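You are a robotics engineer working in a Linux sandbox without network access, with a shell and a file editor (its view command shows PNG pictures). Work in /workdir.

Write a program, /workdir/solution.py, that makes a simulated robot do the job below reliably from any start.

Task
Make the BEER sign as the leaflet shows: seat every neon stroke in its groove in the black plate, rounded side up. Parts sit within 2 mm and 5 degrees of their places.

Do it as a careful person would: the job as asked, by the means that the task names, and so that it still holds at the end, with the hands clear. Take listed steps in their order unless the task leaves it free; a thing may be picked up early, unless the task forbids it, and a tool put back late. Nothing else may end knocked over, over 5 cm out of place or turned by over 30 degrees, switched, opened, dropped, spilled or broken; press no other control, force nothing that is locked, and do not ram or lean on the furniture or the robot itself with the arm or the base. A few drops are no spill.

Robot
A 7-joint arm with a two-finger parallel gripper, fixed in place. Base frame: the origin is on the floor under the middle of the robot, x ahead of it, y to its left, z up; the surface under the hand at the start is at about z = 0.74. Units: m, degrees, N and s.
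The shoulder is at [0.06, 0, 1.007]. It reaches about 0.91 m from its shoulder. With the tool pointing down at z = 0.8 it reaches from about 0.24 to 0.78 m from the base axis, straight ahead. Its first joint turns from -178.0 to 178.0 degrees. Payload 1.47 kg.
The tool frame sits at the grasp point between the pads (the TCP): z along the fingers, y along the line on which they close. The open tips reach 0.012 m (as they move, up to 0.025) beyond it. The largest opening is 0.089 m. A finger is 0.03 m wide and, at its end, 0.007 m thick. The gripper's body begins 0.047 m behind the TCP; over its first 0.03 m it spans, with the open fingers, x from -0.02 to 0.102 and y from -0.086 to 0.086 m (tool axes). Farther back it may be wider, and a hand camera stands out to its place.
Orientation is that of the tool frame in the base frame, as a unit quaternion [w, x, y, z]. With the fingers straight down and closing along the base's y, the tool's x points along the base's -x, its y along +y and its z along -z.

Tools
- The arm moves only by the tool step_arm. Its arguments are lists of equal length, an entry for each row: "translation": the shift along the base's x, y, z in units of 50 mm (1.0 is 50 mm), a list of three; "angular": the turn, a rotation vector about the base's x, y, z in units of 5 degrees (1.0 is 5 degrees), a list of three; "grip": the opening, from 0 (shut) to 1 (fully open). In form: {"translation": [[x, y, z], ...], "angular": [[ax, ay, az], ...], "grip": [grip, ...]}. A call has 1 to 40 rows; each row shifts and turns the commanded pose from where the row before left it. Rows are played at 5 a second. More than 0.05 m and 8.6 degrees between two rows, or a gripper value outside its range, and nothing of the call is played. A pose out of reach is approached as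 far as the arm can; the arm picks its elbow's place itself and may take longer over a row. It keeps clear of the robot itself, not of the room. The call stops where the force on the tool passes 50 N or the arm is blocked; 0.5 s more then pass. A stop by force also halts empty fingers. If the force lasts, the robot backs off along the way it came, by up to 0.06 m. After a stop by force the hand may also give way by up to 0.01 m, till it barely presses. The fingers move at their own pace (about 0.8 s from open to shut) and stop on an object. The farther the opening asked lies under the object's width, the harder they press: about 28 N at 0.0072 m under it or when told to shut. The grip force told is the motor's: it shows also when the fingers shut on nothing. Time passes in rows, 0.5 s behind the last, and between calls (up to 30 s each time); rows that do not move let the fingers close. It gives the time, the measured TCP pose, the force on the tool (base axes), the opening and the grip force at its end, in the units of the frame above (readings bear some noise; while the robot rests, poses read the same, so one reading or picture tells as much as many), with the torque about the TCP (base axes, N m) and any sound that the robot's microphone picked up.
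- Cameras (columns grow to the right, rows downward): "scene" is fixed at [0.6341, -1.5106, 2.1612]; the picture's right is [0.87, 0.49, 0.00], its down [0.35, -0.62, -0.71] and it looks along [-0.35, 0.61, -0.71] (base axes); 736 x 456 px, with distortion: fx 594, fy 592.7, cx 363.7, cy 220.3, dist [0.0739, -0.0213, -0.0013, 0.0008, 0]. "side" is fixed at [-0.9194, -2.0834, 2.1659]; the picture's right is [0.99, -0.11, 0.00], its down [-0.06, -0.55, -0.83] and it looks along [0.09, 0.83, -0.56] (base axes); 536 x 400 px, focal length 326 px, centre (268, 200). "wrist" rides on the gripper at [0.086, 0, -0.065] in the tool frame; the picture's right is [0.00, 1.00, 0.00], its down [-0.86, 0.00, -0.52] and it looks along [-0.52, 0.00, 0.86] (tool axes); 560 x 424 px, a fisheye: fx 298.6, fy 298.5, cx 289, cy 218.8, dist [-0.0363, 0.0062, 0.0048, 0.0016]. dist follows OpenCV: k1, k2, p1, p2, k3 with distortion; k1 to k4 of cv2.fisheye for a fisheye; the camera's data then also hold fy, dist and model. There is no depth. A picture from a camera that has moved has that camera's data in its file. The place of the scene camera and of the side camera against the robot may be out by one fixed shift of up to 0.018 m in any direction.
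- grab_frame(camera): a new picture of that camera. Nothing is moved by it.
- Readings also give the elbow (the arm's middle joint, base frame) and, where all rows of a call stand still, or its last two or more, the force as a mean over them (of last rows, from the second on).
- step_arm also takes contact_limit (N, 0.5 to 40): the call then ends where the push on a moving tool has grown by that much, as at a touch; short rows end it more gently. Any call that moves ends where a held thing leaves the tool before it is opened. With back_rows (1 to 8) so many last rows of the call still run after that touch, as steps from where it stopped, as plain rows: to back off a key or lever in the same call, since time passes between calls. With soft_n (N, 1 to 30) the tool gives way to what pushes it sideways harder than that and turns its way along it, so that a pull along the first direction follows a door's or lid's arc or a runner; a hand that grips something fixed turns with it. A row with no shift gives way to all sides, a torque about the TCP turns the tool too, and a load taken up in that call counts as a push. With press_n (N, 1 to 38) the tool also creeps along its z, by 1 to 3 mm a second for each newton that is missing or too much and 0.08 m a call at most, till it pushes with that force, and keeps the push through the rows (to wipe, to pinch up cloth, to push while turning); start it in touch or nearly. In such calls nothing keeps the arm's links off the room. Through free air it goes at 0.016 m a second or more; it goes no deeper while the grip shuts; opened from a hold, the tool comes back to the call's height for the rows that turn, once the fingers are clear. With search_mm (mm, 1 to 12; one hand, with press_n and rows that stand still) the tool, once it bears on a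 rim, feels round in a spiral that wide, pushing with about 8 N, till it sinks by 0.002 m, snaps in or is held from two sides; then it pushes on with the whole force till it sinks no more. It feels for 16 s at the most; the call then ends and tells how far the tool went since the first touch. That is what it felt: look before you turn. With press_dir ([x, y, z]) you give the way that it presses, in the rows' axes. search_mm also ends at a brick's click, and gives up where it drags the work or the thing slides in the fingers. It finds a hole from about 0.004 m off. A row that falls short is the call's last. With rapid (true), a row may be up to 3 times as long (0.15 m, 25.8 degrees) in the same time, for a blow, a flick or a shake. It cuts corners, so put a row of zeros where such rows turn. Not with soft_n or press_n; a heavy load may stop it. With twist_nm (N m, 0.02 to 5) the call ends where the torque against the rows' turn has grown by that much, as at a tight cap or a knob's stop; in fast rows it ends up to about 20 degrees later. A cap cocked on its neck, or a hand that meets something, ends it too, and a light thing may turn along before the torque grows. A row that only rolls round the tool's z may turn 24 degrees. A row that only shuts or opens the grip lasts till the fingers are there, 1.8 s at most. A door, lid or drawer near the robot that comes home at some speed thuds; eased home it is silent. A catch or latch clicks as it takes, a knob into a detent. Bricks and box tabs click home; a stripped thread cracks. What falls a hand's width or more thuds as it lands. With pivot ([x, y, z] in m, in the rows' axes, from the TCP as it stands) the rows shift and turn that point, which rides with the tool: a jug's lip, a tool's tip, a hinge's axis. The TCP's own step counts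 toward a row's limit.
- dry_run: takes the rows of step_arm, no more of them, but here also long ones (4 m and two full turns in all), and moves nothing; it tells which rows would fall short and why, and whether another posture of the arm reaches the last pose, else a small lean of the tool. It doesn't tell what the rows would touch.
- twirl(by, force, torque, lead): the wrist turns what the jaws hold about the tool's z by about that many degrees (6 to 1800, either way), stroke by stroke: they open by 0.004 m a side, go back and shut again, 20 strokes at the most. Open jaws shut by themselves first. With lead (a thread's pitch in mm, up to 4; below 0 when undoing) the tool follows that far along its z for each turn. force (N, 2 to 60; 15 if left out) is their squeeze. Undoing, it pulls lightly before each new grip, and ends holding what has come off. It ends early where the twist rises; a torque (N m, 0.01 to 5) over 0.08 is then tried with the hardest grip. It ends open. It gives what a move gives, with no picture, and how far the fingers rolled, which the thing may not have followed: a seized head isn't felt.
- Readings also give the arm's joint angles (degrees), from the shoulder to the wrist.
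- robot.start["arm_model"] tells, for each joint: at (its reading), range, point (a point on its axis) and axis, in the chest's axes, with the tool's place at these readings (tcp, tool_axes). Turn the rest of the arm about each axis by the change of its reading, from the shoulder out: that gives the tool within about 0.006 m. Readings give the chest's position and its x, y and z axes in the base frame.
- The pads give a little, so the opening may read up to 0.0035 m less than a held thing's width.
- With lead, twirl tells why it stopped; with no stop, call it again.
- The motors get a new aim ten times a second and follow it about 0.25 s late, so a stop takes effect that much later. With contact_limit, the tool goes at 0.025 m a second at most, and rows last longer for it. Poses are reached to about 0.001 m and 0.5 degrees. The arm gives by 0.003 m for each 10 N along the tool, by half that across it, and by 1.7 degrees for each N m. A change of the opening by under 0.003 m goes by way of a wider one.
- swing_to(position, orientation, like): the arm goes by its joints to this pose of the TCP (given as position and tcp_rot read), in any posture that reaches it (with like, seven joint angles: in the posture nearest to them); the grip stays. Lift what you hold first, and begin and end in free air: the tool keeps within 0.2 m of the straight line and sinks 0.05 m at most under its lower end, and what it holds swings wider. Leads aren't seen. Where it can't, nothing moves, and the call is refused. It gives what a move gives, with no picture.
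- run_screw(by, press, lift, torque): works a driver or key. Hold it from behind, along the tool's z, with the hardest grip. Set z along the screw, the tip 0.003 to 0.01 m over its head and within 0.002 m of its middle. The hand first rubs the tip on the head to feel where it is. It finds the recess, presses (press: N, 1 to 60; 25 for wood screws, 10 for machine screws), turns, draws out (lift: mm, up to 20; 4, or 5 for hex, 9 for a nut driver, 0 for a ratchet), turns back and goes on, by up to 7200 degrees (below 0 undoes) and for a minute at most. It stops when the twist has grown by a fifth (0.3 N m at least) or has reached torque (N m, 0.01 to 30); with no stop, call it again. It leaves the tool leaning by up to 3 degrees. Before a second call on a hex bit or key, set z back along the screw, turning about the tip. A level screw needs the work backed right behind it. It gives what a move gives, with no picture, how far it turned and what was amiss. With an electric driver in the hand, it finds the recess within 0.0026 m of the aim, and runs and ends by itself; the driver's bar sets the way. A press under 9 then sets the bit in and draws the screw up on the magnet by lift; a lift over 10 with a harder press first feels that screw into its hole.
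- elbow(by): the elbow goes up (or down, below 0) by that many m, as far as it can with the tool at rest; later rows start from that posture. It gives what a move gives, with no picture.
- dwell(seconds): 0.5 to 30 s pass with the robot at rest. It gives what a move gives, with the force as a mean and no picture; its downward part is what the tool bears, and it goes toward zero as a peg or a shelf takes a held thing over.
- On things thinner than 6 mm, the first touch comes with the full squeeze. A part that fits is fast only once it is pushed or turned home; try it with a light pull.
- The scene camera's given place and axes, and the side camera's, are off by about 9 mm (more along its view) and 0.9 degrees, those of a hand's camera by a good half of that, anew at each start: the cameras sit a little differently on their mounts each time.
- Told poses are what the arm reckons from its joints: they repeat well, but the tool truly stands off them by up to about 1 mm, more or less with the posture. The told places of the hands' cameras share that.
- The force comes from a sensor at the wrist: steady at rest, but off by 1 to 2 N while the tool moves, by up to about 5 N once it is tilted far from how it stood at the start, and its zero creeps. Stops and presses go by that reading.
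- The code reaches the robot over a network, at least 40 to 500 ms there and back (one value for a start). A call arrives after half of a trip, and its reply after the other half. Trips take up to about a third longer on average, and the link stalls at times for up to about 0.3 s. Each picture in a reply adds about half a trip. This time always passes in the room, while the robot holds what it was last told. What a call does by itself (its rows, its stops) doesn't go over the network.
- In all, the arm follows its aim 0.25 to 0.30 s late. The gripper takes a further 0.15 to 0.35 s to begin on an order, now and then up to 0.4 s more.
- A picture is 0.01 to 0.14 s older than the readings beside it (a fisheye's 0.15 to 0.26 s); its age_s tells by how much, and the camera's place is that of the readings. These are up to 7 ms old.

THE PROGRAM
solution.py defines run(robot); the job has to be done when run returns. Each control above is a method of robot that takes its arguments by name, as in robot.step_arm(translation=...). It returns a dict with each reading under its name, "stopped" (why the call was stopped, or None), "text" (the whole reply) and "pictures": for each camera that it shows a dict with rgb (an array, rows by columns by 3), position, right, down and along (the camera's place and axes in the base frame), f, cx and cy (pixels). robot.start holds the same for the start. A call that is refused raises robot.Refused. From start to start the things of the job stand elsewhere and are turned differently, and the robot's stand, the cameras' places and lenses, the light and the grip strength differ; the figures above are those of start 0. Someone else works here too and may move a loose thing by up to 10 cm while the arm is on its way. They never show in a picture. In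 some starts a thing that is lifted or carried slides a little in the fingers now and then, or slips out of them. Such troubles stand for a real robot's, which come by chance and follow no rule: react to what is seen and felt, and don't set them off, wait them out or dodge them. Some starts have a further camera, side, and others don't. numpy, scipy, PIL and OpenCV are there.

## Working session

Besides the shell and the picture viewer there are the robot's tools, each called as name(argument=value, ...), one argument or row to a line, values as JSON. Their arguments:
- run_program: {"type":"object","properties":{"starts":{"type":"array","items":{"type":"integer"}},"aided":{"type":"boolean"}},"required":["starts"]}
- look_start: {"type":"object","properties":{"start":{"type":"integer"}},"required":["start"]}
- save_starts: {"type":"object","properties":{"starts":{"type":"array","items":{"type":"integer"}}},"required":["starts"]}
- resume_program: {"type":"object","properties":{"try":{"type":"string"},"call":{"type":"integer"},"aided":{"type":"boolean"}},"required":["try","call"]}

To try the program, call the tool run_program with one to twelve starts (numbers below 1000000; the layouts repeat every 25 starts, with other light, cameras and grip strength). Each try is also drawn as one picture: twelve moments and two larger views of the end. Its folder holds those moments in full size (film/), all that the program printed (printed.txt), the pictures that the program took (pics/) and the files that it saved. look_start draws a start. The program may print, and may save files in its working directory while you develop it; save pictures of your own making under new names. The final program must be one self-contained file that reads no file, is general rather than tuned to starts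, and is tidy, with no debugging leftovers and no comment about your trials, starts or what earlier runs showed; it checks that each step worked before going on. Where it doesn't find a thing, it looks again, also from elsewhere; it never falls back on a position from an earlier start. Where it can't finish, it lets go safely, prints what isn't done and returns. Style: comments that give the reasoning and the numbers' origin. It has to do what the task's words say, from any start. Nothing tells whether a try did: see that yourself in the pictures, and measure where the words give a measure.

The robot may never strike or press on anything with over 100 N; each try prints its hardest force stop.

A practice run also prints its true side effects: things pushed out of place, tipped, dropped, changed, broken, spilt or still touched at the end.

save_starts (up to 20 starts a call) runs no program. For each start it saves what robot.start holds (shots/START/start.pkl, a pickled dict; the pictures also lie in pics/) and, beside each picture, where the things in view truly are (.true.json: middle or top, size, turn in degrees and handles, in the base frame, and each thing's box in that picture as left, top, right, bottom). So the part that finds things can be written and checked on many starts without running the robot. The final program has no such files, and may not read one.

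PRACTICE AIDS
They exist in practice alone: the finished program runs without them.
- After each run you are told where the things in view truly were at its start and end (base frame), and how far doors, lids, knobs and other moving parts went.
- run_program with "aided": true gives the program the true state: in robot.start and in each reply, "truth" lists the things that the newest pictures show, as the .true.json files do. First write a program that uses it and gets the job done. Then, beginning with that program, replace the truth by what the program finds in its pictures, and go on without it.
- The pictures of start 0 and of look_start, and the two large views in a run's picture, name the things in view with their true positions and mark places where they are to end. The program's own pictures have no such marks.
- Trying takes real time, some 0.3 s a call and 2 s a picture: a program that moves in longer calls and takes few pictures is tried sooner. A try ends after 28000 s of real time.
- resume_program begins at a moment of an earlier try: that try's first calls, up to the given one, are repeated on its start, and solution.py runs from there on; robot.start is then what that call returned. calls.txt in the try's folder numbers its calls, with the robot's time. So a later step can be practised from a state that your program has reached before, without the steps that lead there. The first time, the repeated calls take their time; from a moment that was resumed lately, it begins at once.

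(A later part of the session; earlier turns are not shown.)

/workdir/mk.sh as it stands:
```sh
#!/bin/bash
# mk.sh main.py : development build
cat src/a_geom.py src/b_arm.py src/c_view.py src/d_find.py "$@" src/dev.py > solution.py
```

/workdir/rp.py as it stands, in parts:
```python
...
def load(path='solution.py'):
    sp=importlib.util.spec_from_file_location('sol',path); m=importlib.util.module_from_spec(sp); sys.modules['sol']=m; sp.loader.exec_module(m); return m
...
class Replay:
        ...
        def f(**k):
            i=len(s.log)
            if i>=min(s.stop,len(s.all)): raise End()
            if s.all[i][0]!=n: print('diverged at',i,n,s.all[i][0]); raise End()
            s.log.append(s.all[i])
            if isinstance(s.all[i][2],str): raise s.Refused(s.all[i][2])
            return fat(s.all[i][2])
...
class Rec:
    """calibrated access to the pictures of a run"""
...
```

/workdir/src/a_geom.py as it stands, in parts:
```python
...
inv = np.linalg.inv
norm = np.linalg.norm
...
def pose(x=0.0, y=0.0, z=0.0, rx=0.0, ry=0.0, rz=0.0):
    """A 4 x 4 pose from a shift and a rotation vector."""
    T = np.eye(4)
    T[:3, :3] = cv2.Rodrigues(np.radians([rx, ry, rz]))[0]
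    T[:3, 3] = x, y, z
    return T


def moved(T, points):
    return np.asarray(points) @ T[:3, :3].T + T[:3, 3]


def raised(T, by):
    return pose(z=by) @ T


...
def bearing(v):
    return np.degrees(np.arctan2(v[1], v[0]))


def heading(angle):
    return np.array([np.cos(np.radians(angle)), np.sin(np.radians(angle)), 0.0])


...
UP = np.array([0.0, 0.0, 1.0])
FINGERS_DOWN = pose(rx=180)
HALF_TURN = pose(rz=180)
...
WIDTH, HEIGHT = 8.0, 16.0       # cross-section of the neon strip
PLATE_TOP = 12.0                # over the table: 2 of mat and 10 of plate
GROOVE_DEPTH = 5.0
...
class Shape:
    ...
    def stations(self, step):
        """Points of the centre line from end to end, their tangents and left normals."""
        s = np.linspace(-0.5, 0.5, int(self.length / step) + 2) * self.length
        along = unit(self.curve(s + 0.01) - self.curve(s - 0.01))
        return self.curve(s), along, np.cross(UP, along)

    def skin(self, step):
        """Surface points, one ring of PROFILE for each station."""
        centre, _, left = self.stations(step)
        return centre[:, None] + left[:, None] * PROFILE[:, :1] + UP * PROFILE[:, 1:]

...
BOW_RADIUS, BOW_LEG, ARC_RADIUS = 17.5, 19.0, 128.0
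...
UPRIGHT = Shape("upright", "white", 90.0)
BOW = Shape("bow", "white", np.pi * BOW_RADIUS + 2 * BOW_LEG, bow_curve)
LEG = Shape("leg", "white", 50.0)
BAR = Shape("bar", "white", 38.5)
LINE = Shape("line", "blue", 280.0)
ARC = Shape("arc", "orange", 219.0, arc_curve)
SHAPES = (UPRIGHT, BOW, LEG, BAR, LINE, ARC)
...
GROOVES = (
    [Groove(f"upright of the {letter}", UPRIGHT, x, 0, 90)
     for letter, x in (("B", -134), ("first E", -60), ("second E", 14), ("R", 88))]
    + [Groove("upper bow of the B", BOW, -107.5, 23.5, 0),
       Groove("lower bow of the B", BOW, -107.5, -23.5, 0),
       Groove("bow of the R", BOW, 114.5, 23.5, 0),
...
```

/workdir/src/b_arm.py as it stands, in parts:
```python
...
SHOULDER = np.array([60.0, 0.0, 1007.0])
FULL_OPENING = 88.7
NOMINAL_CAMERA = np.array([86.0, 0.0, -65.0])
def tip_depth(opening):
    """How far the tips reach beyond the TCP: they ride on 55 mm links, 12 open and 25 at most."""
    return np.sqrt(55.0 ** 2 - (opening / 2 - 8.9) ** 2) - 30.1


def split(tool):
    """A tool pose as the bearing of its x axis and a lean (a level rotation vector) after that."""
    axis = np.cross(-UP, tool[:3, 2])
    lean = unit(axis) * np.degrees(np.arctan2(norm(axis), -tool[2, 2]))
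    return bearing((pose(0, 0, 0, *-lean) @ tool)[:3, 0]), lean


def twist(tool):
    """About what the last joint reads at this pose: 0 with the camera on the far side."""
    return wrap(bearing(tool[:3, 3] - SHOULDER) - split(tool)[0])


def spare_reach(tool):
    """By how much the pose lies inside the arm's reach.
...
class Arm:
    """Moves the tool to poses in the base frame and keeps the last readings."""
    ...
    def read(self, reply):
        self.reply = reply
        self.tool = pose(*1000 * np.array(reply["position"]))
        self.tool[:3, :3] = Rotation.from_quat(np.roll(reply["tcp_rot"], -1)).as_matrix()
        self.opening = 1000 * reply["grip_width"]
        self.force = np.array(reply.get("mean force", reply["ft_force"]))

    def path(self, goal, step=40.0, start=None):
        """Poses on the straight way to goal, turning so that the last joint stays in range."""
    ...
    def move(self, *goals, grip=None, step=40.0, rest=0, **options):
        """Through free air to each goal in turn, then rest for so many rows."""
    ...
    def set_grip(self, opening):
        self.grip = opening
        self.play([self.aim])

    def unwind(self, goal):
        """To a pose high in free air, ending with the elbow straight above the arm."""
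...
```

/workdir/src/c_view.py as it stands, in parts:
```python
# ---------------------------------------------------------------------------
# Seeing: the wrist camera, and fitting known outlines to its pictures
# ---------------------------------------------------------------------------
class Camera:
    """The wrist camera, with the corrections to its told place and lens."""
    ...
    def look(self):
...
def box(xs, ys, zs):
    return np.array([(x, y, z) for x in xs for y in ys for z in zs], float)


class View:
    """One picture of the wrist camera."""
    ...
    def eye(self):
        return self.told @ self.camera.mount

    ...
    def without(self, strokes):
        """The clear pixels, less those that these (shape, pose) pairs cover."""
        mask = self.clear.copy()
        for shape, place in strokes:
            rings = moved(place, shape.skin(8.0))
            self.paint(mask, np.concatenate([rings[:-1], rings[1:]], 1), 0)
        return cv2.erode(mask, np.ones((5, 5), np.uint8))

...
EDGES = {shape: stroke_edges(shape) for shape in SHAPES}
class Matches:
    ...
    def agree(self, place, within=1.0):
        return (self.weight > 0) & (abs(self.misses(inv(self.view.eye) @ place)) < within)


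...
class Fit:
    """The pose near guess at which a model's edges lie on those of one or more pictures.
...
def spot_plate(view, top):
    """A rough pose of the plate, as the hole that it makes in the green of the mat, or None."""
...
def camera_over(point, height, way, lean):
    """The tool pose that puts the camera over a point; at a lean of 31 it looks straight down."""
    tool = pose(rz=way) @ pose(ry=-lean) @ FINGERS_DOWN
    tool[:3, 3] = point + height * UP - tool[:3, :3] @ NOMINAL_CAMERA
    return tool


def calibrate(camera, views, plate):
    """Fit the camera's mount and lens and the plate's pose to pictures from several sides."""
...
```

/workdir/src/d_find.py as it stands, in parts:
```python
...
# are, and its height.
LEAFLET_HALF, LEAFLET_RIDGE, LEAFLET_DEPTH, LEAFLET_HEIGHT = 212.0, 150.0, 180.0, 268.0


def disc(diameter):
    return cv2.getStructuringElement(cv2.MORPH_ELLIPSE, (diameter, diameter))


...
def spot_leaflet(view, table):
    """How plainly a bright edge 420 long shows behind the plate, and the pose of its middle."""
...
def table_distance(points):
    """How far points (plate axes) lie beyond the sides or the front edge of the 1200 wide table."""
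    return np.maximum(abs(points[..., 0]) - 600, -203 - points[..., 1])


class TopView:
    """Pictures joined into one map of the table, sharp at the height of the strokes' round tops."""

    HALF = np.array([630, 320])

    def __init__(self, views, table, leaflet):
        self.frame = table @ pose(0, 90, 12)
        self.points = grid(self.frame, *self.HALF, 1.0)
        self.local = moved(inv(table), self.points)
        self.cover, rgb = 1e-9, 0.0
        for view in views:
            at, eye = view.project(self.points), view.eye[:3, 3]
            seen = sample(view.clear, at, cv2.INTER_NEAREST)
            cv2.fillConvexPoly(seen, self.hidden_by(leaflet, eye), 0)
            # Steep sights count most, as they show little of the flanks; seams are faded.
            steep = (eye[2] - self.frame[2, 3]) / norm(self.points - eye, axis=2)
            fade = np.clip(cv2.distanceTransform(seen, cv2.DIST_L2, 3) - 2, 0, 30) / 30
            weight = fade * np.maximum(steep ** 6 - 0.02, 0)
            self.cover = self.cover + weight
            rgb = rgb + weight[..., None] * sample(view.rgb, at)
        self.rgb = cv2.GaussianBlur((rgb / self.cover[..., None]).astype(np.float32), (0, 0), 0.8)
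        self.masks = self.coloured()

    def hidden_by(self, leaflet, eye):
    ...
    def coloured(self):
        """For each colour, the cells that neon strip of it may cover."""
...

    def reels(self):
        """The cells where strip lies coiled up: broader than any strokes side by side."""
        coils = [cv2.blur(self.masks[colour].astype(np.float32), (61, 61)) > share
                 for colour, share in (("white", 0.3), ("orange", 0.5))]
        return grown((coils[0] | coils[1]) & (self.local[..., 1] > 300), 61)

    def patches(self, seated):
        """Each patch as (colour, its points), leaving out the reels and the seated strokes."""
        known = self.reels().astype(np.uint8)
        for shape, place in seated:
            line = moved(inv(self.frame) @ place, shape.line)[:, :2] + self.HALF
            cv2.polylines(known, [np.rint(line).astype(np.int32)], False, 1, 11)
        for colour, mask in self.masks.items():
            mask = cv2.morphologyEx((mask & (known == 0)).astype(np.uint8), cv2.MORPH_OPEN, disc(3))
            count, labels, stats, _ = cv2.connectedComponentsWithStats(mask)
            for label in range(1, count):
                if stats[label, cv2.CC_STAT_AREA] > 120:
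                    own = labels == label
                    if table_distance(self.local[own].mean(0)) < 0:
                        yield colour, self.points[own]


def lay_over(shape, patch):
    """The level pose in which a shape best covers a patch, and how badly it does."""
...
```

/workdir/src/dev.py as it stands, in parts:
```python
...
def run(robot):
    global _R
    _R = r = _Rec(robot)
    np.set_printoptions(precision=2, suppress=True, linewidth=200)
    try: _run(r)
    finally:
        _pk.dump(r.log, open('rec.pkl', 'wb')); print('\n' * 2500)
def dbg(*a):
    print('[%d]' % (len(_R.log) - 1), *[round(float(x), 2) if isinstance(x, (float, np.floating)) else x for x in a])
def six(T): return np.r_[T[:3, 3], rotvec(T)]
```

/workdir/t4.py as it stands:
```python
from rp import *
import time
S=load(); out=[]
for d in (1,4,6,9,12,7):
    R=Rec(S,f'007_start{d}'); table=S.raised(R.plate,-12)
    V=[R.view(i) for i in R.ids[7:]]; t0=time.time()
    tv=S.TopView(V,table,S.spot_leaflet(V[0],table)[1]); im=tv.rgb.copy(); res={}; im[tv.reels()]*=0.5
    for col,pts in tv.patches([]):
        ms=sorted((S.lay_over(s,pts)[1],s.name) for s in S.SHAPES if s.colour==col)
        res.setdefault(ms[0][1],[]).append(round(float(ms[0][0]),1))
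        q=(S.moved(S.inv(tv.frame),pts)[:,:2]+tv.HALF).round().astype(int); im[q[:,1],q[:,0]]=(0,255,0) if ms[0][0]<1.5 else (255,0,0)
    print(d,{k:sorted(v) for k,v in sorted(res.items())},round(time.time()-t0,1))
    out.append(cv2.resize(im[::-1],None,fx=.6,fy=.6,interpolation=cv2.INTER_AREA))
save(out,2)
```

View /workdir/v/a.png

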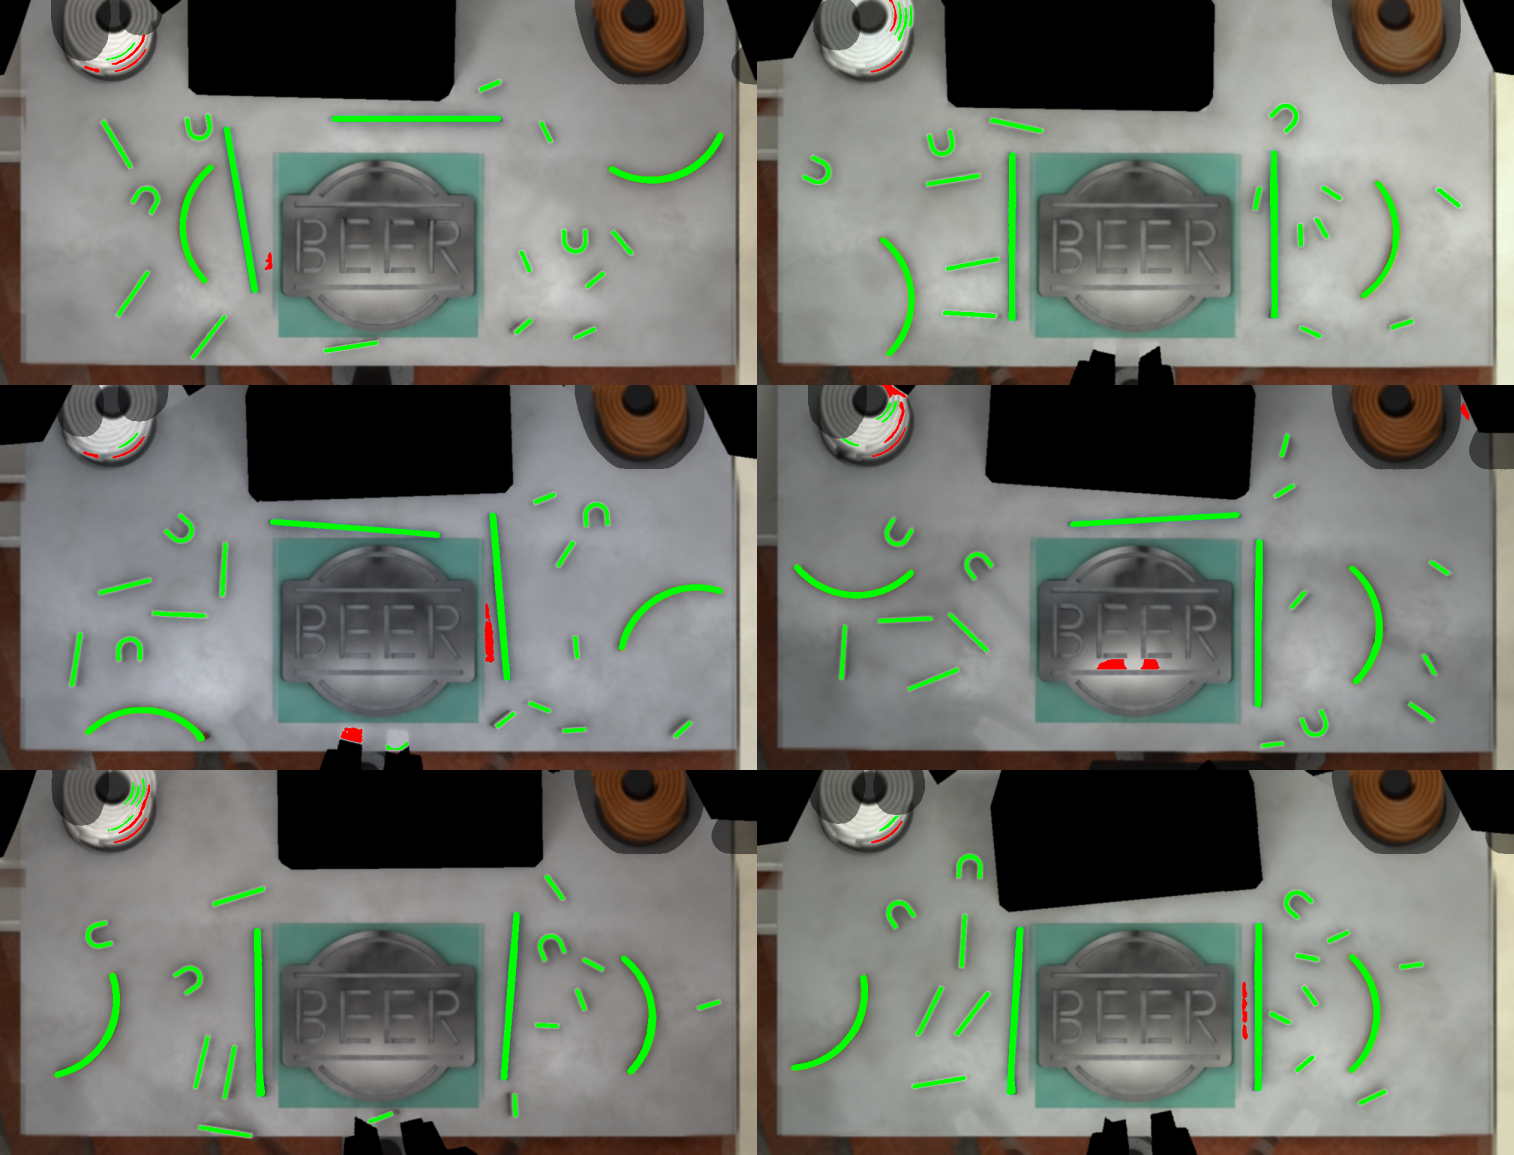

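```bash
cd /workdir && python3 - <<'EOF'
s=open('src/d_find.py').read()
a=s.index('    def reels(self):'); b=s.index('        for shape, place in seated')
s=s[:a]+'''    def reels(self):
        """The middles of the reels of spare strip at the back, found by their dark hubs, 45 across."""
        bright = 100 * np.log(self.rgb.max(2) + 25)
        dark = cv2.morphologyEx(bright, cv2.MORPH_BLACKHAT, np.ones((71, 71), np.uint8)) > 35
        dark &= (self.cover > 1e-4) & (self.local[..., 1] > 240) & (table_distance(self.local) < 0)
        hubs = cv2.connectedComponentsWithStats(cv2.erode(dark.astype(np.uint8), disc(27)))[3][1:]
        return [moved(self.frame, [*(hub - self.HALF), 0]) for hub in hubs]

    def patches(self, seated):
        """Each patch as (colour, its points), leaving out the reels and the seated strokes."""
        known = np.zeros(self.cover.shape, np.uint8)
        for reel in self.reels():
            known[norm(self.points - reel, axis=2) < REEL_RADIUS + 12] = 1
'''+s[b:]
s=s.replace("        for colour, mask in self.masks.items():","        for colour, mask in self.coloured().items():").replace("        self.masks = self.coloured()\n","")
s=s.replace("180.0, 268.0\n","180.0, 268.0\nREEL_RADIUS, REEL_HEIGHT = 78.0, 40.0\n")
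open('src/d_find.py','w').write(s)
s=open('t4.py').read().replace("; im[tv.reels()]*=0.5","; print(S.moved(S.inv(table),tv.reels())[:,:2].round().tolist())")
open('t4.py','w').write(s)
EOF
./mk.sh src/x1.py; python3 t4.py; grep -v '^$' runs/00[3-6]*/printed.txt | cut -c1-260 | tail -40
```

```text
[[-441.0, 386.0], [434.0, 386.0]]
1 {'arc': [0.6, 0.9, 20.9], 'bar': [0.4, 0.4, 0.4, 0.5, 0.5, 0.8, 2.1, 2.4], 'bow': [0.4, 0.4, 0.4], 'leg': [0.4], 'line': [0.6, 0.7], 'upright': [0.4, 0.4, 0.4, 0.4]} 2.3
[[-442.0, 383.0], [433.0, 389.0]]
4 {'arc': [0.6, 0.8, 18.8], 'bar': [0.4, 0.4, 0.4, 0.5, 0.5, 0.5], 'bow': [0.4, 0.4, 0.4], 'leg': [0.4], 'line': [0.7, 0.7], 'upright': [0.4, 0.4, 0.4, 0.4]} 1.9
[[-442.0, 383.0], [435.0, 388.0]]
6 {'arc': [0.7, 0.7, 19.4], 'bar': [0.4, 0.4, 0.4, 0.4, 0.4, 0.5, 1.1, 2.5, 3.2], 'bow': [0.4, 0.4, 0.5], 'leg': [0.4], 'line': [0.5, 0.8], 'upright': [0.4, 0.4, 0.4, 0.4, 2.0]} 1.7
[[-441.0, 387.0], [434.0, 386.0]]
9 {'arc': [0.6, 0.8, 21.1], 'bar': [0.4, 0.4, 0.4, 0.5, 0.5, 0.5, 1.9, 3.2], 'bow': [0.4, 0.4, 0.5], 'leg': [0.4, 2.2], 'line': [0.4, 1.1], 'upright': [0.4, 0.4, 0.4, 0.4]} 1.8
[[-442.0, 381.0], [434.0, 389.0]]
12 {'arc': [0.8, 1.1, 18.6], 'bar': [0.4, 0.4, 0.4, 0.4, 0.5, 0.5], 'bow': [0.4, 0.4, 0.4], 'leg': [0.4], 'line': [0.8, 0.8], 'upright': [0.4, 0.4, 0.4, 0.4]} 1.7
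[[-443.0, 381.0], [435.0, 389.0]]
7 {'arc': [0.8, 0.8, 18.0], 'bar': [0.4, 0.4, 0.4, 0.4, 0.4, 0.5, 2.6], 'bow': [0.4, 0.4, 0.4], 'leg': [0.4, 2.5], 'line': [0.8, 0.8], 'upright': [0.4, 0.4, 0.4, 0.4]} 1.8
runs/006_start0/printed.txt:down t 198.2 cmd [ 0.4624 -0.0843  0.7787] err mm [-1.59 -0.76  0.98] deg [-0.16  0.16 -0.32] F [-3.34, -0.98, 4.38] T [-0.03, 0.1, 0.06] w 0.0081 27.9 {}
runs/006_start0/printed.txt:[0.4608, -0.0851, 0.7797]
runs/006_start0/printed.txt:down t 199.6 cmd [ 0.4624 -0.0843  0.7777] err mm [-1.39 -0.76  0.88] deg [-0.16  0.16 -0.32] F [-2.07, -1.22, 2.44] T [0.01, 0.11, 0.05] w 0.0081 27.9 {}
runs/006_start0/printed.txt:[0.461, -0.0851, 0.7786]
runs/006_start0/printed.txt:down t 201.0 cmd [ 0.4624 -0.0843  0.7767] err mm [-1.39 -0.66  1.58] deg [-0.32  0.16 -0.16] F [-2.35, -1.29, 3.15] T [-0.06, 0.1, 0.06] w 0.0081 27.9 {}
runs/006_start0/printed.txt:[0.461, -0.085, 0.7783]
runs/006_start0/printed.txt:down t 202.4 cmd [ 0.4624 -0.0843  0.7757] err mm [-1.39 -0.66  2.48] deg [-0.41  0.24 -0.16] F [-3.73, -0.99, 6.16] T [-0.08, 0.14, 0.07] w 0.0081 28.1 {}
runs/006_start0/printed.txt:[0.461, -0.085, 0.7782]
runs/006_start0/printed.txt:down t 203.7 cmd [ 0.4624 -0.0843  0.7747] err mm [-1.29 -0.56  3.38] deg [-0.49  0.16 -0.16] F [-4.98, -0.66, 8.75] T [-0.14, 0.14, 0.06] w 0.0081 28.0 {}
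runs/006_start0/printed.txt:[0.4611, -0.0849, 0.7781]
runs/006_start0/printed.txt:down t 205.1 cmd [ 0.4624 -0.0843  0.7737] err mm [-1.29 -0.56  4.38] deg [-0.49  0.16 -0.16] F [-6.05, -0.41, 11.11] T [-0.15, 0.15, 0.07] w 0.0081 27.6 {}
runs/006_start0/printed.txt:[0.4611, -0.0849, 0.7781]
runs/006_start0/printed.txt:down t 206.5 cmd [ 0.4624 -0.0843  0.7727] err mm [-1.29 -0.56  5.38] deg [-0.49  0.16 -0.16] F [-7.09, -0.12, 13.4] T [-0.15, 0.2, 0.06] w 0.0081 28.1 {}
runs/006_start0/printed.txt:[0.4611, -0.0849, 0.7781]
runs/006_start0/printed.txt:down t 207.9 cmd [ 0.4624 -0.0843  0.7717] err mm [-1.19 -0.56  6.38] deg [-0.49  0.16 -0.16] F [-8.23, 0.07, 15.83] T [-0.13, 0.22, 0.06] w 0.0081 27.3 {}
runs/006_start0/printed.txt:[0.4612, -0.0849, 0.7781]
runs/006_start0/printed.txt:down t 209.2 cmd [ 0.4624 -0.0843  0.7707] err mm [-1.09 -0.66  7.58] deg [-0.49  0.16 -0.16] F [-9.19, 0.33, 18.18] T [-0.15, 0.25, 0.07] w 0.0081 28.1 {}
runs/006_start0/printed.txt:[0.4613, -0.085, 0.7783]
runs/006_start0/printed.txt:unload t 211.0 cmd [ 0.4624 -0.0843  0.7762] err mm [-1.09 -0.66  2.22] deg [-0.41  0.24 -0.16] F [-4.16, -0.72, 6.83] T [-0.13, 0.11, 0.06] w 0.0081 27.7 {}
runs/006_start0/printed.txt:open t 212.8 cmd [ 0.4624 -0.0843  0.7762] err mm [-1.19 -0.66  2.32] deg [-0.49  0.16 -0.16] F [0.2, -0.51, 0.54] T [0.06, 0.09, 0.01] w 0.0139 0.1 {}
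runs/006_start0/printed.txt:press [0.4606, -0.0847, 0.794] [0.18, -0.31, 0.21] None
runs/006_start0/printed.txt:press [0.4605, -0.0846, 0.7929] [0.13, -0.42, 0.33] None
runs/006_start0/printed.txt:press [0.4605, -0.0846, 0.7919] [0.02, -0.01, 0.58] None
runs/006_start0/printed.txt:press [0.4606, -0.0846, 0.791] [0.27, -0.02, 0.26] None
runs/006_start0/printed.txt:press [0.4606, -0.0848, 0.79] [-0.02, -0.11, 0.27] None
runs/006_start0/printed.txt:press [0.4606, -0.0849, 0.7889] [0.15, -0.18, 0.01] None
runs/006_start0/printed.txt:press [0.4607, -0.0847, 0.788] [0.21, -0.21, 0.27] None
runs/006_start0/printed.txt:press [0.4605, -0.0847, 0.787] [0.18, -0.34, 0.64] None
runs/006_start0/printed.txt:press [0.4606, -0.0847, 0.7869] [-0.06, -0.03, 2.67] None
runs/006_start0/printed.txt:press [0.4607, -0.0847, 0.7868] [-0.79, 0.14, 5.3] None
runs/006_start0/printed.txt:press [0.4609, -0.0848, 0.7867] [-2.02, 0.33, 7.54] None
runs/006_start0/printed.txt:press [0.4615, -0.0848, 0.7868] [-2.98, 0.69, 9.73] None
runs/006_start0/printed.txt:press [0.4617, -0.0849, 0.7868] [-2.77, 1.54, 11.44] None
runs/006_start0/printed.txt:press [0.4622, -0.0849, 0.7866] [-2.54, 0.2, 13.0] None
runs/006_start0/printed.txt:press [0.4626, -0.0849, 0.7867] [-3.43, 0.78, 15.69] None
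runs/006_start0/printed.txt:press [0.4628, -0.085, 0.7868] [-4.43, 1.11, 17.89] None
runs/006_start0/printed.txt:press [0.4627, -0.085, 0.7868] [-4.64, 2.21, 19.69] None
runs/006_start0/printed.txt:press [0.4628, -0.085, 0.7868] [-5.48, 2.48, 21.84] None
runs/006_start0/printed.txt:press [0.463, -0.085, 0.7868] [-6.16, 2.62, 23.92] None
runs/006_start0/printed.txt:press [0.4632, -0.085, 0.7869] [-7.32, 2.97, 26.39] None
```

```bash
cd /workdir && python3 - <<'EOF'
s=open('src/d_find.py').read()
s=s.replace("HALF = np.array([630, 320])","HALF = np.array([630, 340])").replace("pose(0, 90, 12)","pose(0, 110, 12)")
s=s.replace("        return [moved(self.frame, [*(hub - self.HALF), 0]) for hub in hubs]","        # A hub stands higher than the map's plane, so it shows some 20 too far back.\n        return [moved(self.frame, [*(hub - self.HALF - [0, 20]), 0]) for hub in hubs]")
s=s.replace("< REEL_RADIUS + 12] = 1","< REEL_RADIUS + 15] = 1")
open('src/d_find.py','w').write(s)
EOF
cat > src/e_plan.py <<'EOF'


# ---------------------------------------------------------------------------
# Planning: where to hold a stroke, and how to get there
# ---------------------------------------------------------------------------

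TIP_HEIGHT = 6.3        # tips over a held stroke's foot: they must stay out of the 5 deep groove
CARRY_HEIGHT = 29.0     # a carried stroke's foot over the table; seated strokes reach to 23
FINGER_HALF, FINGER_THICKNESS = 15.0, 7.5


def span(low, high, step):
    return np.linspace(low, high, int(abs(high - low) / step) + 2)


# The hand above the fingers, in the tool frame: the links, the body with the camera, the wrist.
HAND = np.vstack([box((-20, 0, 20), span(-78, 78, 20), span(-28, -110, 25)),
                  box(span(-42, 114, 20), span(-42, 42, 20), span(-47, -115, 25)),
                  box(span(-55, 55, 25), span(-55, 55, 25), span(-130, -320, 40))])


def finger_points(width, opening):
    """The outline of the room that the fingers' ends sweep between these two openings."""
    across = span(width / 2, opening / 2 + FINGER_THICKNESS, 4)
    return box(span(-FINGER_HALF, FINGER_HALF, 4), np.r_[across, -across], tip_depth(width) - np.array([0, 8, 16]))


class Grasp:
    """A way to hold a stroke. site lies at its foot, midway between the fingers, x along them."""

    def __init__(self, site, width, cost, seats, pitch=0.0, roll=0.0):
        self.width, self.opening = width, width + 9
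        sines = abs(np.sin(np.radians([pitch, roll])))
        tips = max(TIP_HEIGHT, 1.5 + sines @ [FINGER_HALF, self.opening / 2 + FINGER_THICKNESS])
        self.tool = site @ pose(z=tips, rx=roll) @ pose(ry=pitch) @ FINGERS_DOWN @ pose(z=-tip_depth(width))
        # Rolled fingers tilt the stroke as they shut, so that costs more than pitched ones.
        self.cost = cost + abs(pitch) / 10 + abs(roll) / 4
        self.seats = seats and pitch == roll == 0


def grasp_sites(shape):
    """(site, width, cost, whether the stroke can be seated so) for a kind of stroke.

    To be seated, a stroke must show a cut end to the camera, which sees up to 100 along the tool's x.
    """
    turns = (np.eye(4), HALF_TURN)
    if shape is BOW:
        # Across both legs; or by one, the inner finger lying as a chord from its end into the bend.
        sites = [(pose(x=-6), 2 * BOW_RADIUS + WIDTH, 0)]
        sites += [(pose(rz=-8.3 * side) @ pose(-5.6, 16.15 * side), 10.7, 1) for side in (-1, 1)]
        return [(site @ turn, width, cost, True) for site, width, cost in sites for turn in turns]
    if shape is ARC:
        # Flat pads span the curve, which adds 0.8 to the width.
        return [(pose(y=-ARC_RADIUS, rz=np.degrees(-way * s / ARC_RADIUS)) @ pose(y=ARC_RADIUS - 0.4) @ turn,
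                 WIDTH + 0.8, abs(s) / 15, s > 0)
                for s in (8, 22, 36, -20) for way, turn in zip((1, -1), turns)]
    offsets = {UPRIGHT: (0, 14, -14, 27, -27), LEG: (0, -7, -14), BAR: (-3, -9, 1), LINE: (50, 65, 80, 25, 0, -30)}
    sites = [(turn @ pose(x=x), WIDTH, rank / 2, shape.length / 2 - x < 100)
             for rank, x in enumerate(offsets[shape]) for turn in turns]
    if shape.length < FULL_OPENING - 20:
        sites += [(turn @ pose(rz=90), shape.length, 1.5, False) for turn in turns]
    return sites


GRASPS = {shape: [Grasp(site, width, cost, seats, pitch, roll)
                  for site, width, cost, seats in grasp_sites(shape)
                  for pitch in range(-40, 41, 8)
                  for roll in ((0, 7, -7, 14, -14) if width < 2 * WIDTH else (0,))]
          for shape in SHAPES}


class Stroke:
    def __init__(self, shape, place):
        self.shape, self.pose = shape, place
        self.failed = []    # grasps that were tried on it in vain

    @property
    def middle(self):
        return moved(self.pose, self.shape.middle)

    @property
    def core(self):
        """Points from which the stroke's surface is about half its width away."""
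        return moved(self.pose, np.vstack([self.shape.line[6:-6:2] + z * UP for z in (4, 8, 12)]))


class Room:
    """What is known of the work place, in the base frame."""

    def __init__(self, plate):
        self.plate, self.table = plate, raised(plate, -PLATE_TOP)
        self.leaflet = self.table @ pose(y=160)     # until it is seen: as near as the mat lets it stand
        self.reels, self.loose = [], []
        self.seated = {}                            # the stroke for each groove that is done

    def clearance(self, points):
        """How far these points keep from the leaflet, the reels and the robot's own base."""
        x, y, z = moved(inv(self.leaflet), points).T
        face = (z * LEAFLET_RIDGE - y * LEAFLET_HEIGHT) / np.hypot(LEAFLET_RIDGE, LEAFLET_HEIGHT)
        gaps = [np.max([abs(x) - LEAFLET_HALF, face, z - LEAFLET_HEIGHT], axis=0),
                norm((points - SHOULDER)[:, :2], axis=1) - 85]
        gaps += [np.maximum(norm((points - reel)[:, :2], axis=1) - REEL_RADIUS, z - REEL_HEIGHT)
                 for reel in self.reels]
        return np.min(gaps)

    def allows(self, tool, margin=8.0):
        return (spare_reach(tool) > 6 and abs(twist(tool)) < 160
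                and self.clearance(moved(tool, HAND)) > margin
                and moved(tool, HAND)[:, 2].min() > self.table[2, 3] + CARRY_HEIGHT)

    def others(self, stroke):
        """A function that tells how far points keep from all strokes but this one."""
        cores = [s.core for s in self.loose + list(self.seated.values()) if s is not stroke]
        tree = cKDTree(np.vstack(cores + [SHOULDER]))
        return lambda points: tree.query(points)[0].min() - WIDTH / 2

    def seat_for(self, groove, grasp, gap):
        """The seated pose to aim at with this grasp, or None if the hand has no room there."""
        turns = (np.eye(4), HALF_TURN) if groove.shape.straight else (np.eye(4),)
        fingers = finger_points(grasp.width, grasp.width + 5)
        seats = [self.plate @ groove.seat @ turn for turn in turns]
        seats = [seat for seat in seats if self.allows(seat @ grasp.tool)
                 and gap(moved(seat @ grasp.tool, fingers)) > 1.0]
        return min(seats, key=lambda seat: abs(twist(seat @ grasp.tool)), default=None)

    def best_grasp(self, stroke, groove, place=None, to_seat=False):
        """(cost, grasp, seat) for a stroke, or None. seat is None if it must be taken anew on the way."""
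        place, gap, best = stroke.pose if place is None else place, self.others(stroke), None
        for grasp in GRASPS[stroke.shape]:
            tool = place @ grasp.tool
            cost = grasp.cost + (twist(tool) / 130) ** 2
            if (grasp in stroke.failed or (to_seat and not grasp.seats)
                    or (best and cost + 10 * (not grasp.seats) > best[0]) or not self.allows(tool)):
                continue
            room = gap(moved(tool, finger_points(grasp.width, grasp.opening)))
            seat = self.seat_for(groove, grasp, gap) if grasp.seats else None
            cost += 10 * (seat is None) + max(0.0, 4 - room)
            if room > 1.0 and not (to_seat and seat is None) and not (best and cost > best[0]):
                best = (cost, grasp, seat)
        return best

    def free_spot(self, stroke, grasp, groove):
        """A bare place on the table to set a held stroke down, from which it can then be seated."""
        spots = moved(self.table, box(span(-520, 520, 25), span(-160, 200, 25), (0,)))
        spots = spots[np.argsort(norm(spots - stroke.middle, axis=1) + 1.5 * norm(spots - self.plate[:3, 3], axis=1))]
        gap, fingers = self.others(stroke), moved(grasp.tool, finger_points(grasp.width, grasp.opening))
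        own = np.r_[stroke.shape.line[::8], fingers[::5]]
        for margin in (22, 8):
            for spot in spots:
                for turn in (0, 30, -30, 60, -60, 90, -90, 135, -135, 180):
                    place = pose(*spot, rz=bearing(stroke.pose[:3, 0]) + turn) @ pose(*-stroke.shape.middle)
                    local = moved(inv(self.table) @ place, own)
                    if (mat_distance(local).min() > 8 and table_distance(local).max() < -25
                            and gap(moved(place, own)) > margin and self.clearance(moved(place, own)) > 15
                            and self.allows(place @ grasp.tool) and self.best_grasp(stroke, groove, place, True)):
                        return place
        return None

    def route(self, arm, goal, load=np.zeros((1, 3))):
        """The poses by way of which the hand, with these points of its load, gets to goal."""
        points = np.r_[HAND, load]

        def room_on(stops):
            poses = [p for a, b in zip(stops, stops[1:]) for p in arm.path(b, 25, a)]
            return min(self.clearance(moved(p, points)) for p in poses)

        enough = min(15.0, *(self.clearance(moved(end, points)) - 1 for end in (arm.aim, goal)))
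        height = max(arm.aim[2, 3], goal[2, 3]) - self.table[2, 3]
        spots = moved(self.table, box(span(-450, 450, 60), span(-150, 150, 50), (height,)))
        spots = spots[np.argsort(norm(spots - arm.aim[:3, 3], axis=1) + norm(spots - goal[:3, 3], axis=1))]
        best = (room_on([arm.aim, goal]), [goal])
        for spot in spots:
            if best[0] >= enough:
                break
            # Go to a spot in the open without turning, turn there, and go on.
            stops = [pose(*(spot - end[:3, 3])) @ end for end in (arm.aim, goal)]
            stops = [stop @ pose(rz=np.clip(twist(stop), -155, 155) - twist(stop)) for stop in stops]
            if all(spare_reach(stop) > 6 for stop in stops):
                best = max(best, (room_on([arm.aim] + stops + [goal]), stops + [goal]), key=lambda r: r[0])
        return best[1]

    def viewpoint(self, point, distance, turn=0.0):
        """A tool pose that shows a point as steeply as may be, well clear of the fingers; or None."""
        way = bearing(point - SHOULDER) + turn
        for lean in (15, 25, 5, -5, 35, -15, 45, -25, 55):
            tool = pose(rz=way) @ pose(ry=-lean) @ FINGERS_DOWN
            # The middle of the picture's free part lies 15 off the tool's z, towards the fingers.
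            tool[:3, 3] = point - moved(tool, NOMINAL_CAMERA + distance * pose(ry=-15)[:3, 2])
            if self.allows(tool, 25):
                return tool
        return None
EOF
python3 - <<'EOF'
s=open('/workdir/src/d_find.py').read()
s=s.replace('''class TopView:''','''def mat_distance(points):
    return np.maximum(abs(points[..., 0]) - 171, abs(points[..., 1]) - 154)


class TopView:''')
s=s.replace('''        for shape, place in seated:
            line = moved(inv(self.frame) @ place, shape.line)''','''        for stroke in seated:
            line = moved(inv(self.frame) @ stroke.pose, stroke.shape.line)''')
s+='''

def end_support(shape, fit):
    """The share of borne-out points at the worse of the cut ends in view; 0 if none is in view."""
    index = shape.tree.query(fit.points[:, :2])[1]
    ends = [fit.agree[index == end] for end in (0, len(shape.line) - 1)]
    return min((end.mean() for end in ends if len(end) >= 5), default=0.0)
'''
open('/workdir/src/d_find.py','w').write(s)
s=open('/workdir/src/c_view.py').read()
s=s.replace('''less those that these (shape, pose) pairs cover."""
        mask = self.clear.copy()
        for shape, place in strokes:
            rings = moved(place, shape.skin(8.0))''','''less those that these strokes cover."""
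        mask = self.clear.copy()
        for stroke in strokes:
            rings = moved(stroke.pose, stroke.shape.skin(8.0))''')
open('/workdir/src/c_view.py','w').write(s)
EOF
cat > src/f_job.py <<'EOF'


# ---------------------------------------------------------------------------
# The job
# ---------------------------------------------------------------------------

class Setback(Exception):
    """A step did not have its effect."""


class Job:
    def __init__(self, robot):
        self.robot, self.arm = robot, Arm(robot)
        self.camera = Camera(self.arm)
        self.room = None

    def go(self, goal, load=np.zeros((1, 3)), **options):
        if not self.arm.move(*self.room.route(self.arm, goal, load), rest=2, **options):
            raise Setback("the arm did not get there")

    def touch(self, goal, force):
        """Straight to goal until the push has grown by force. True if it touched on the way."""
        return not self.arm.move(goal, step=2.0, contact_limit=force)

    def find_plate(self):
        arm, camera = self.arm, self.camera
        top = 740 + PLATE_TOP
        plate = spot_plate(View(camera, self.robot.start["pictures"]["wrist"]), top)
        way = bearing(plate[:3, 3] - SHOULDER)
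        arm.set_grip(0)
        arm.unwind(pose(*(SHOULDER + 330 * heading(way)), rz=way) @ FINGERS_DOWN)
        arm.move(camera_over(plate[:3, 3], 300, way, 25), rest=2)
        views = [camera.look()]
        plate = spot_plate(views[0], top)
        middle = plate[:3, 3]
        way = bearing(middle - SHOULDER)
        for turn, out, height, lean in ((0, 30, 140, 0), (-90, 0, 220, 25), (-110, 40, 130, 0),
                                        (90, 0, 220, 25), (110, 40, 130, 0), (60, 110, 190, -15)):
            arm.move(camera_over(middle + out * heading(way + turn), height, way + turn, lean), rest=2)
            views.append(camera.look())
        plate, support = calibrate(camera, views, plate)
        dbg('cal', six(plate), support, six(camera.mount), camera.lens)
        felt = []
        for y in (97, -97):
            tool = min((plate @ pose(0, y, tip_depth(0), rz=turn) @ FINGERS_DOWN for turn in (0, 180)),
                       key=lambda t: abs(twist(t) - 60))
            arm.move(raised(tool, 25), raised(tool, 6))
            self.touch(raised(tool, -8), 4)
            felt.append(arm.tool[2, 3] - tool[2, 3])
            dbg('felt', felt[-1], arm.force)
            arm.move(raised(tool, 25))
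        told = views[1].told
        camera.mount = inv(told) @ raised(told @ camera.mount, np.mean(felt))
        self.room = Room(raised(plate, np.mean(felt)))
        note('cal', (self.room.plate, camera.mount, camera.lens, camera.tools))

    def find_leaflet(self):
        room = self.room
        self.go(room.viewpoint(moved(room.table, [0, 180, 0]), 320))
        score, room.leaflet = spot_leaflet(self.camera.look(), room.table)
        dbg('leaflet', score, six(inv(room.table) @ room.leaflet))
        note('leaflet', room.leaflet)

    def survey(self):
        room, views = self.room, []
        for x, y in ((0, 150), (-240, 200), (-470, 200), (-470, -80), (-240, -80), (0, -110),
                     (240, -80), (470, -80), (470, 200), (240, 200)):
            tool = room.viewpoint(moved(room.table, [x, y, 0]), 320)
            if tool is not None:
                self.go(tool, grip=0)
                views.append(self.camera.look())
        top = TopView(views, room.table, room.leaflet)
        cv2.imwrite('top%d.png' % len(_R.log), top.rgb[::-1, :, ::-1])  # dbg
        room.reels, room.loose, found = top.reels(), [], []
        for colour, patch in top.patches(room.seated.values()):
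            found.append(min(((*lay_over(shape, patch), shape) for shape in SHAPES if shape.colour == colour),
                             key=lambda f: f[1]))
        wanted = [groove.shape for groove in GROOVES if groove not in room.seated]
        for place, miss, shape in sorted(found, key=lambda f: f[1]):
            if shape in wanted and miss < 2:
                wanted.remove(shape)
                room.loose.append(Stroke(shape, raised(place, room.table[2, 3])))
        dbg('survey', len(views), 'missing', [s.name for s in wanted], [(f[2].name, round(float(f[1]), 1)) for f in found if f[1] > 0.9])

    def pick(self, stroke, grasp):
        arm, shape = self.arm, stroke.shape
        self.go(stroke.pose @ grasp.tool @ pose(z=-45), grip=grasp.opening)
        view = self.camera.look()
        fit = Fit([view], [view.clear], stroke.pose, EDGES[shape], shape.colour,
                  (4, 4, 0.05, 0.05, 0.05, 6), (8, 5, 3, 2), 2.0)
        dbg(' look', fit.change[[0, 1, 5, 6]], fit.support, end_support(shape, fit))
        note('fit', (shape.name, fit.pose))
        if fit.support < 0.5:
            raise Setback("the stroke is not where it was")
        stroke.pose = fit.pose
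        tool = stroke.pose @ grasp.tool
        arm.move(raised(tool, 15))
        if self.touch(tool, 5):
            stroke.failed.append(grasp)
            raise Setback("the fingers met something")
        arm.set_grip(max(0.0, grasp.width - 10))
        held = inv(arm.tool) @ stroke.pose
        dbg(' grip', arm.opening, grasp.width, six(inv(tool) @ arm.tool))
        if abs(arm.opening - grasp.width) > 3:
            arm.set_grip(grasp.opening)
            raise Setback("the fingers did not shut on the stroke")
        return held

    def carry(self, stroke, held, place):
        arm, level = self.arm, self.room.table[2, 3] + CARRY_HEIGHT
        width = arm.opening
        arm.move(raised(arm.aim, level - (arm.tool @ held)[2, 3]), step=10)
        self.go(raised(place, level - place[2, 3]) @ inv(held), moved(held, stroke.shape.line[::10]), step=25)
        if arm.opening < width - 4:
            raise Setback("the stroke slipped out")

    def seat(self, stroke, grasp, held, seat):
        arm, room, shape = self.arm, self.room, stroke.shape
        seat = inv(room.plate) @ seat
        for attempt in range(5):
            view = self.camera.look()
            fit = Fit([view], [view.clear], view.tool @ held, EDGES[shape], shape.colour,
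                      (3, 2, 0.1, 0.1, 0.1, 3), (8, 5, 3, 2))
            held, stroke.pose = inv(view.tool) @ fit.pose, fit.pose
            plate = Fit([view], [view.without([stroke, *room.seated.values()])], room.plate, plate_edges, "white",
                        (2, 2, 0.3, 0.1, 0.1, 0.5), (5, 3, 2))
            dbg(' hand', fit.change[[0, 1, 5, 6]], fit.support, end_support(shape, fit), 'plate', plate.change[[0, 1, 2, 5, 6]], plate.support)
            note('fit', (shape.name, fit.pose)); note('plate', plate.pose)
            goal = plate.pose @ seat @ inv(held)
            arm.move(raised(goal, GROOVE_DEPTH + 2), step=4, contact_limit=6)
            ends = moved(held, shape.line[[0, -1]])
            e0 = moved(inv(plate.pose @ seat) @ arm.tool, ends) - shape.line[[0, -1]]
            self.touch(raised(goal, -7), 11)
            e1 = moved(inv(plate.pose @ seat) @ arm.tool, ends) - shape.line[[0, -1]]
            proud = arm.tool[2, 3] - goal[2, 3]
            dbg(' push', e0.ravel(), e1.ravel(), 'proud', proud, arm.force)
            if proud < 2.0:
                break
            arm.move(raised(arm.aim, GROOVE_DEPTH + 4 - proud), rest=2)
        else:
            dbg('NOT SEATED')
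        arm.set_grip(grasp.width + 5)
        arm.move(raised(arm.aim, 18), step=10)
        stroke.pose = room.plate @ seat

    def press(self, stroke):
        arm, shape = self.arm, stroke.shape
        centre, along, _ = shape.stations(1.0)
        heights = []
        for i in ([len(centre) // 2] if shape.length < 60 else [14, -15]):
            tools = [stroke.pose @ pose(*centre[i][:2], HEIGHT + tip_depth(0), rz=bearing(along[i]) + turn)
                     @ FINGERS_DOWN for turn in (0, 90, 180, 270)]
            tool = min(filter(self.room.allows, tools), key=lambda t: abs(twist(t) - twist(arm.aim)))
            arm.move(raised(tool, 7), grip=0, rest=3)
            self.touch(raised(tool, -7), 10)
            heights.append(arm.tool[2, 3] - tool[2, 3])
            arm.move(raised(tool, 8))
        dbg(' press', np.array(heights))

    def fill(self, groove):
        arm, room = self.arm, self.room
        plans = [(room.best_grasp(s, groove), s) for s in room.loose if s.shape is groove.shape]
        plans = [(*plan, stroke) for plan, stroke in plans if plan]
        if not plans:
            raise Setback("no stroke for it can be taken")
        cost, grasp, seat, stroke = min(plans, key=lambda plan: plan[0])
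        dbg(groove.name, 'cost', cost, 'at', moved(inv(room.table), stroke.middle)[:2].round(), 'lean', split(stroke.pose @ grasp.tool)[1][:2].round(), 'twist', round(twist(stroke.pose @ grasp.tool)))
        held = self.pick(stroke, grasp)
        if seat is None:
            spot = room.free_spot(stroke, grasp, groove)
            self.carry(stroke, held, spot)
            arm.move(raised(spot, 5) @ inv(held), step=10)
            self.touch(raised(spot, -6) @ inv(held), 3)
            arm.set_grip(grasp.opening)
            arm.move(raised(arm.aim, 30), step=10)
            stroke.pose = spot
            return
        self.carry(stroke, held, seat)
        self.seat(stroke, grasp, held, seat)
        self.press(stroke)
        room.loose.remove(stroke)
        room.seated[groove] = stroke

    def work(self):
        self.find_plate()
        self.find_leaflet()
        self.survey()
        for groove in GROOVES:
            for _ in range(3):
                try:
                    self.fill(groove)
                except Setback as setback:
                    dbg('SETBACK', setback)
                    self.arm.move(raised(self.arm.aim, 40))
                    self.camera.look()
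                    self.survey()
                if groove in self.room.seated:
                    break
        self.go(self.room.viewpoint(self.room.plate[:3, 3], 300))
        self.camera.look()


def run(robot):
    Job(robot).work()
EOF
cat > mk.sh <<'EOF'
#!/bin/bash
# development build
cat src/a_geom.py src/b_arm.py src/c_view.py src/d_find.py src/e_plan.py src/f_job.py "$@" src/dev.py > solution.py
EOF
python3 - <<'EOF'
s=open('/workdir/src/dev.py').read()
s=s.replace("_pk.dump(r.log, open('rec.pkl', 'wb'));","_pk.dump(r.log, open('rec.pkl', 'wb')); _pk.dump(_N, open('notes.pkl', 'wb'));")
s+='''_N = []
def note(k, v): _N.append((len(_R.log) - 1, k, _pk.loads(_pk.dumps(v))))
'''
open('/workdir/src/dev.py','w').write(s)
EOF
./mk.sh
cat > t7.py <<'EOF'
from rp import *
import time
S=load(); globals().update({k:v for k,v in vars(S).items() if not k.startswith('__')})
for d in (1,4,6,9,12,7):
    R=Rec(S,f'007_start{d}'); room=Room(R.plate)
    V=[R.view(i) for i in R.ids[7:]]; room.leaflet=spot_leaflet(V[0],room.table)[1]
    print(d,[None if (t:=room.viewpoint(moved(room.table,[x,y,0]),320)) is None else round(norm(split(t)[1])) for x,y in ((0, 150), (-240, 200), (-470, 200), (-470, -80), (-240, -80), (0, -110),(240, -80), (470, -80), (470, 200), (240, 200))])
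    tv=TopView(V,room.table,room.leaflet); room.reels=tv.reels()
    for col,p in tv.patches([]):
        pl,m,sh=min(((*lay_over(s,p),s) for s in SHAPES if s.colour==col),key=lambda f:f[1])
        if m<(0.9 if col=='white' else 2): room.loose.append(Stroke(sh,raised(pl,room.table[2,3])))
    t0=time.time(); o=[]
    for g in GROOVES:
        plans=[(room.best_grasp(s,g),s) for s in room.loose if s.shape is g.shape]; plans=[(*p,s) for p,s in plans if p]
        if not plans: o.append('NONE'); continue
        c,gr,seat,s=min(plans,key=lambda p:p[0]); txt='%.1f'%c
        if seat is None:
            sp=room.free_spot(s,gr,g); txt+='(r%d w%d lean%d %s)'%(norm((s.middle-SHOULDER)[:2]),gr.width,norm(split(gr.tool)[1]),None if sp is None else moved(inv(room.table),sp[:3,3])[:2].round())
        else:
            R.arm.aim=raised(s.pose@gr.tool,29); r=room.route(R.arm,raised(seat@gr.tool,22),moved(inv(gr.tool),s.shape.line[::10])); txt+='v'*(len(r)>1)
        o.append(txt); room.loose.remove(s); s.pose=room.plate@g.seat; room.seated[g]=s
    print('  ',' '.join(o),round(time.time()-t0,1))
EOF
python3 t7.py
```

```text
1 [15, 15, 15, 15, 15, 5, 15, 15, 15, 15]
   0.0 0.4 0.4 0.5 0.1 1.2 2.5 0.4 0.0 0.0 0.0 0.1v 0.2 0.2 0.0 1.3 0.6 2.7 1.4
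4 [15, 15, 25, 15, 15, 15, 15, 15, 25, 15]
   0.2 0.3 0.3 13.7(r721 w8 lean14 [-248.  152.]) 11.6(r730 w43 lean16 [-250.  105.]) 11.6(r767 w43 lean16 [148. 198.]) 12.4(r800 w43 lean24 [-250.   56.]) 13.9(r794 w50 lean24 [297. -40.]) 0.0 0.0 0.1 0.2 0.3 0.5 0.0 0.0 0.6 0.6 2.5
6 [15, 15, 25, 15, 15, 15, 15, 15, 25, 15]
   0.0 0.2 0.2 0.3 0.1 11.6(r747 w43 lean16 [-201.   80.]) 13.3(r814 w43 lean32 [250. 127.]) 1.0 0.0 0.0 0.1 0.1 0.3 14.8(r799 w38 lean32 [248. 152.]) 0.0 0.5 0.7 12.1(r751 w8 lean8 [210.  16.]) 1.6
9 [15, 15, 15, 15, 15, 5, 5, 15, 15, 15]
   0.0 0.1 0.2 0.3 0.0 1.3 12.2(r734 w10 lean7 [-201.   55.]) 0.3 0.0 0.2 0.4 0.4 1.0v 12.8(r671 w38 lean8 [248. 200.]) 0.0 0.8 0.6 2.6 1.6
12 [15, 15, 25, 15, 15, 15, 15, 15, 15, 15]
   0.1 0.2 0.2 12.2(r734 w8 lean7 [-173.  200.]) 0.1 1.4 15.2(r810 w10 lean40 [-249.   54.]) 0.9 0.0 0.0 0.1 0.3 0.4 0.5 0.0 0.0 0.7 0.9 1.7
7 [15, 15, 25, 15, 15, 15, 15, 15, 25, 15]
   0.1 0.2 0.2 0.3 12.0(r748 w10 lean7 [250. 176.]) 12.4(r807 w43 lean24 [-250.   79.]) NONE 0.0 0.0 0.2 0.4 0.4 0.6 10.9(r742 w8 lean8 [248.  32.]) 0.0 0.0 0.6 0.9 2.0
```

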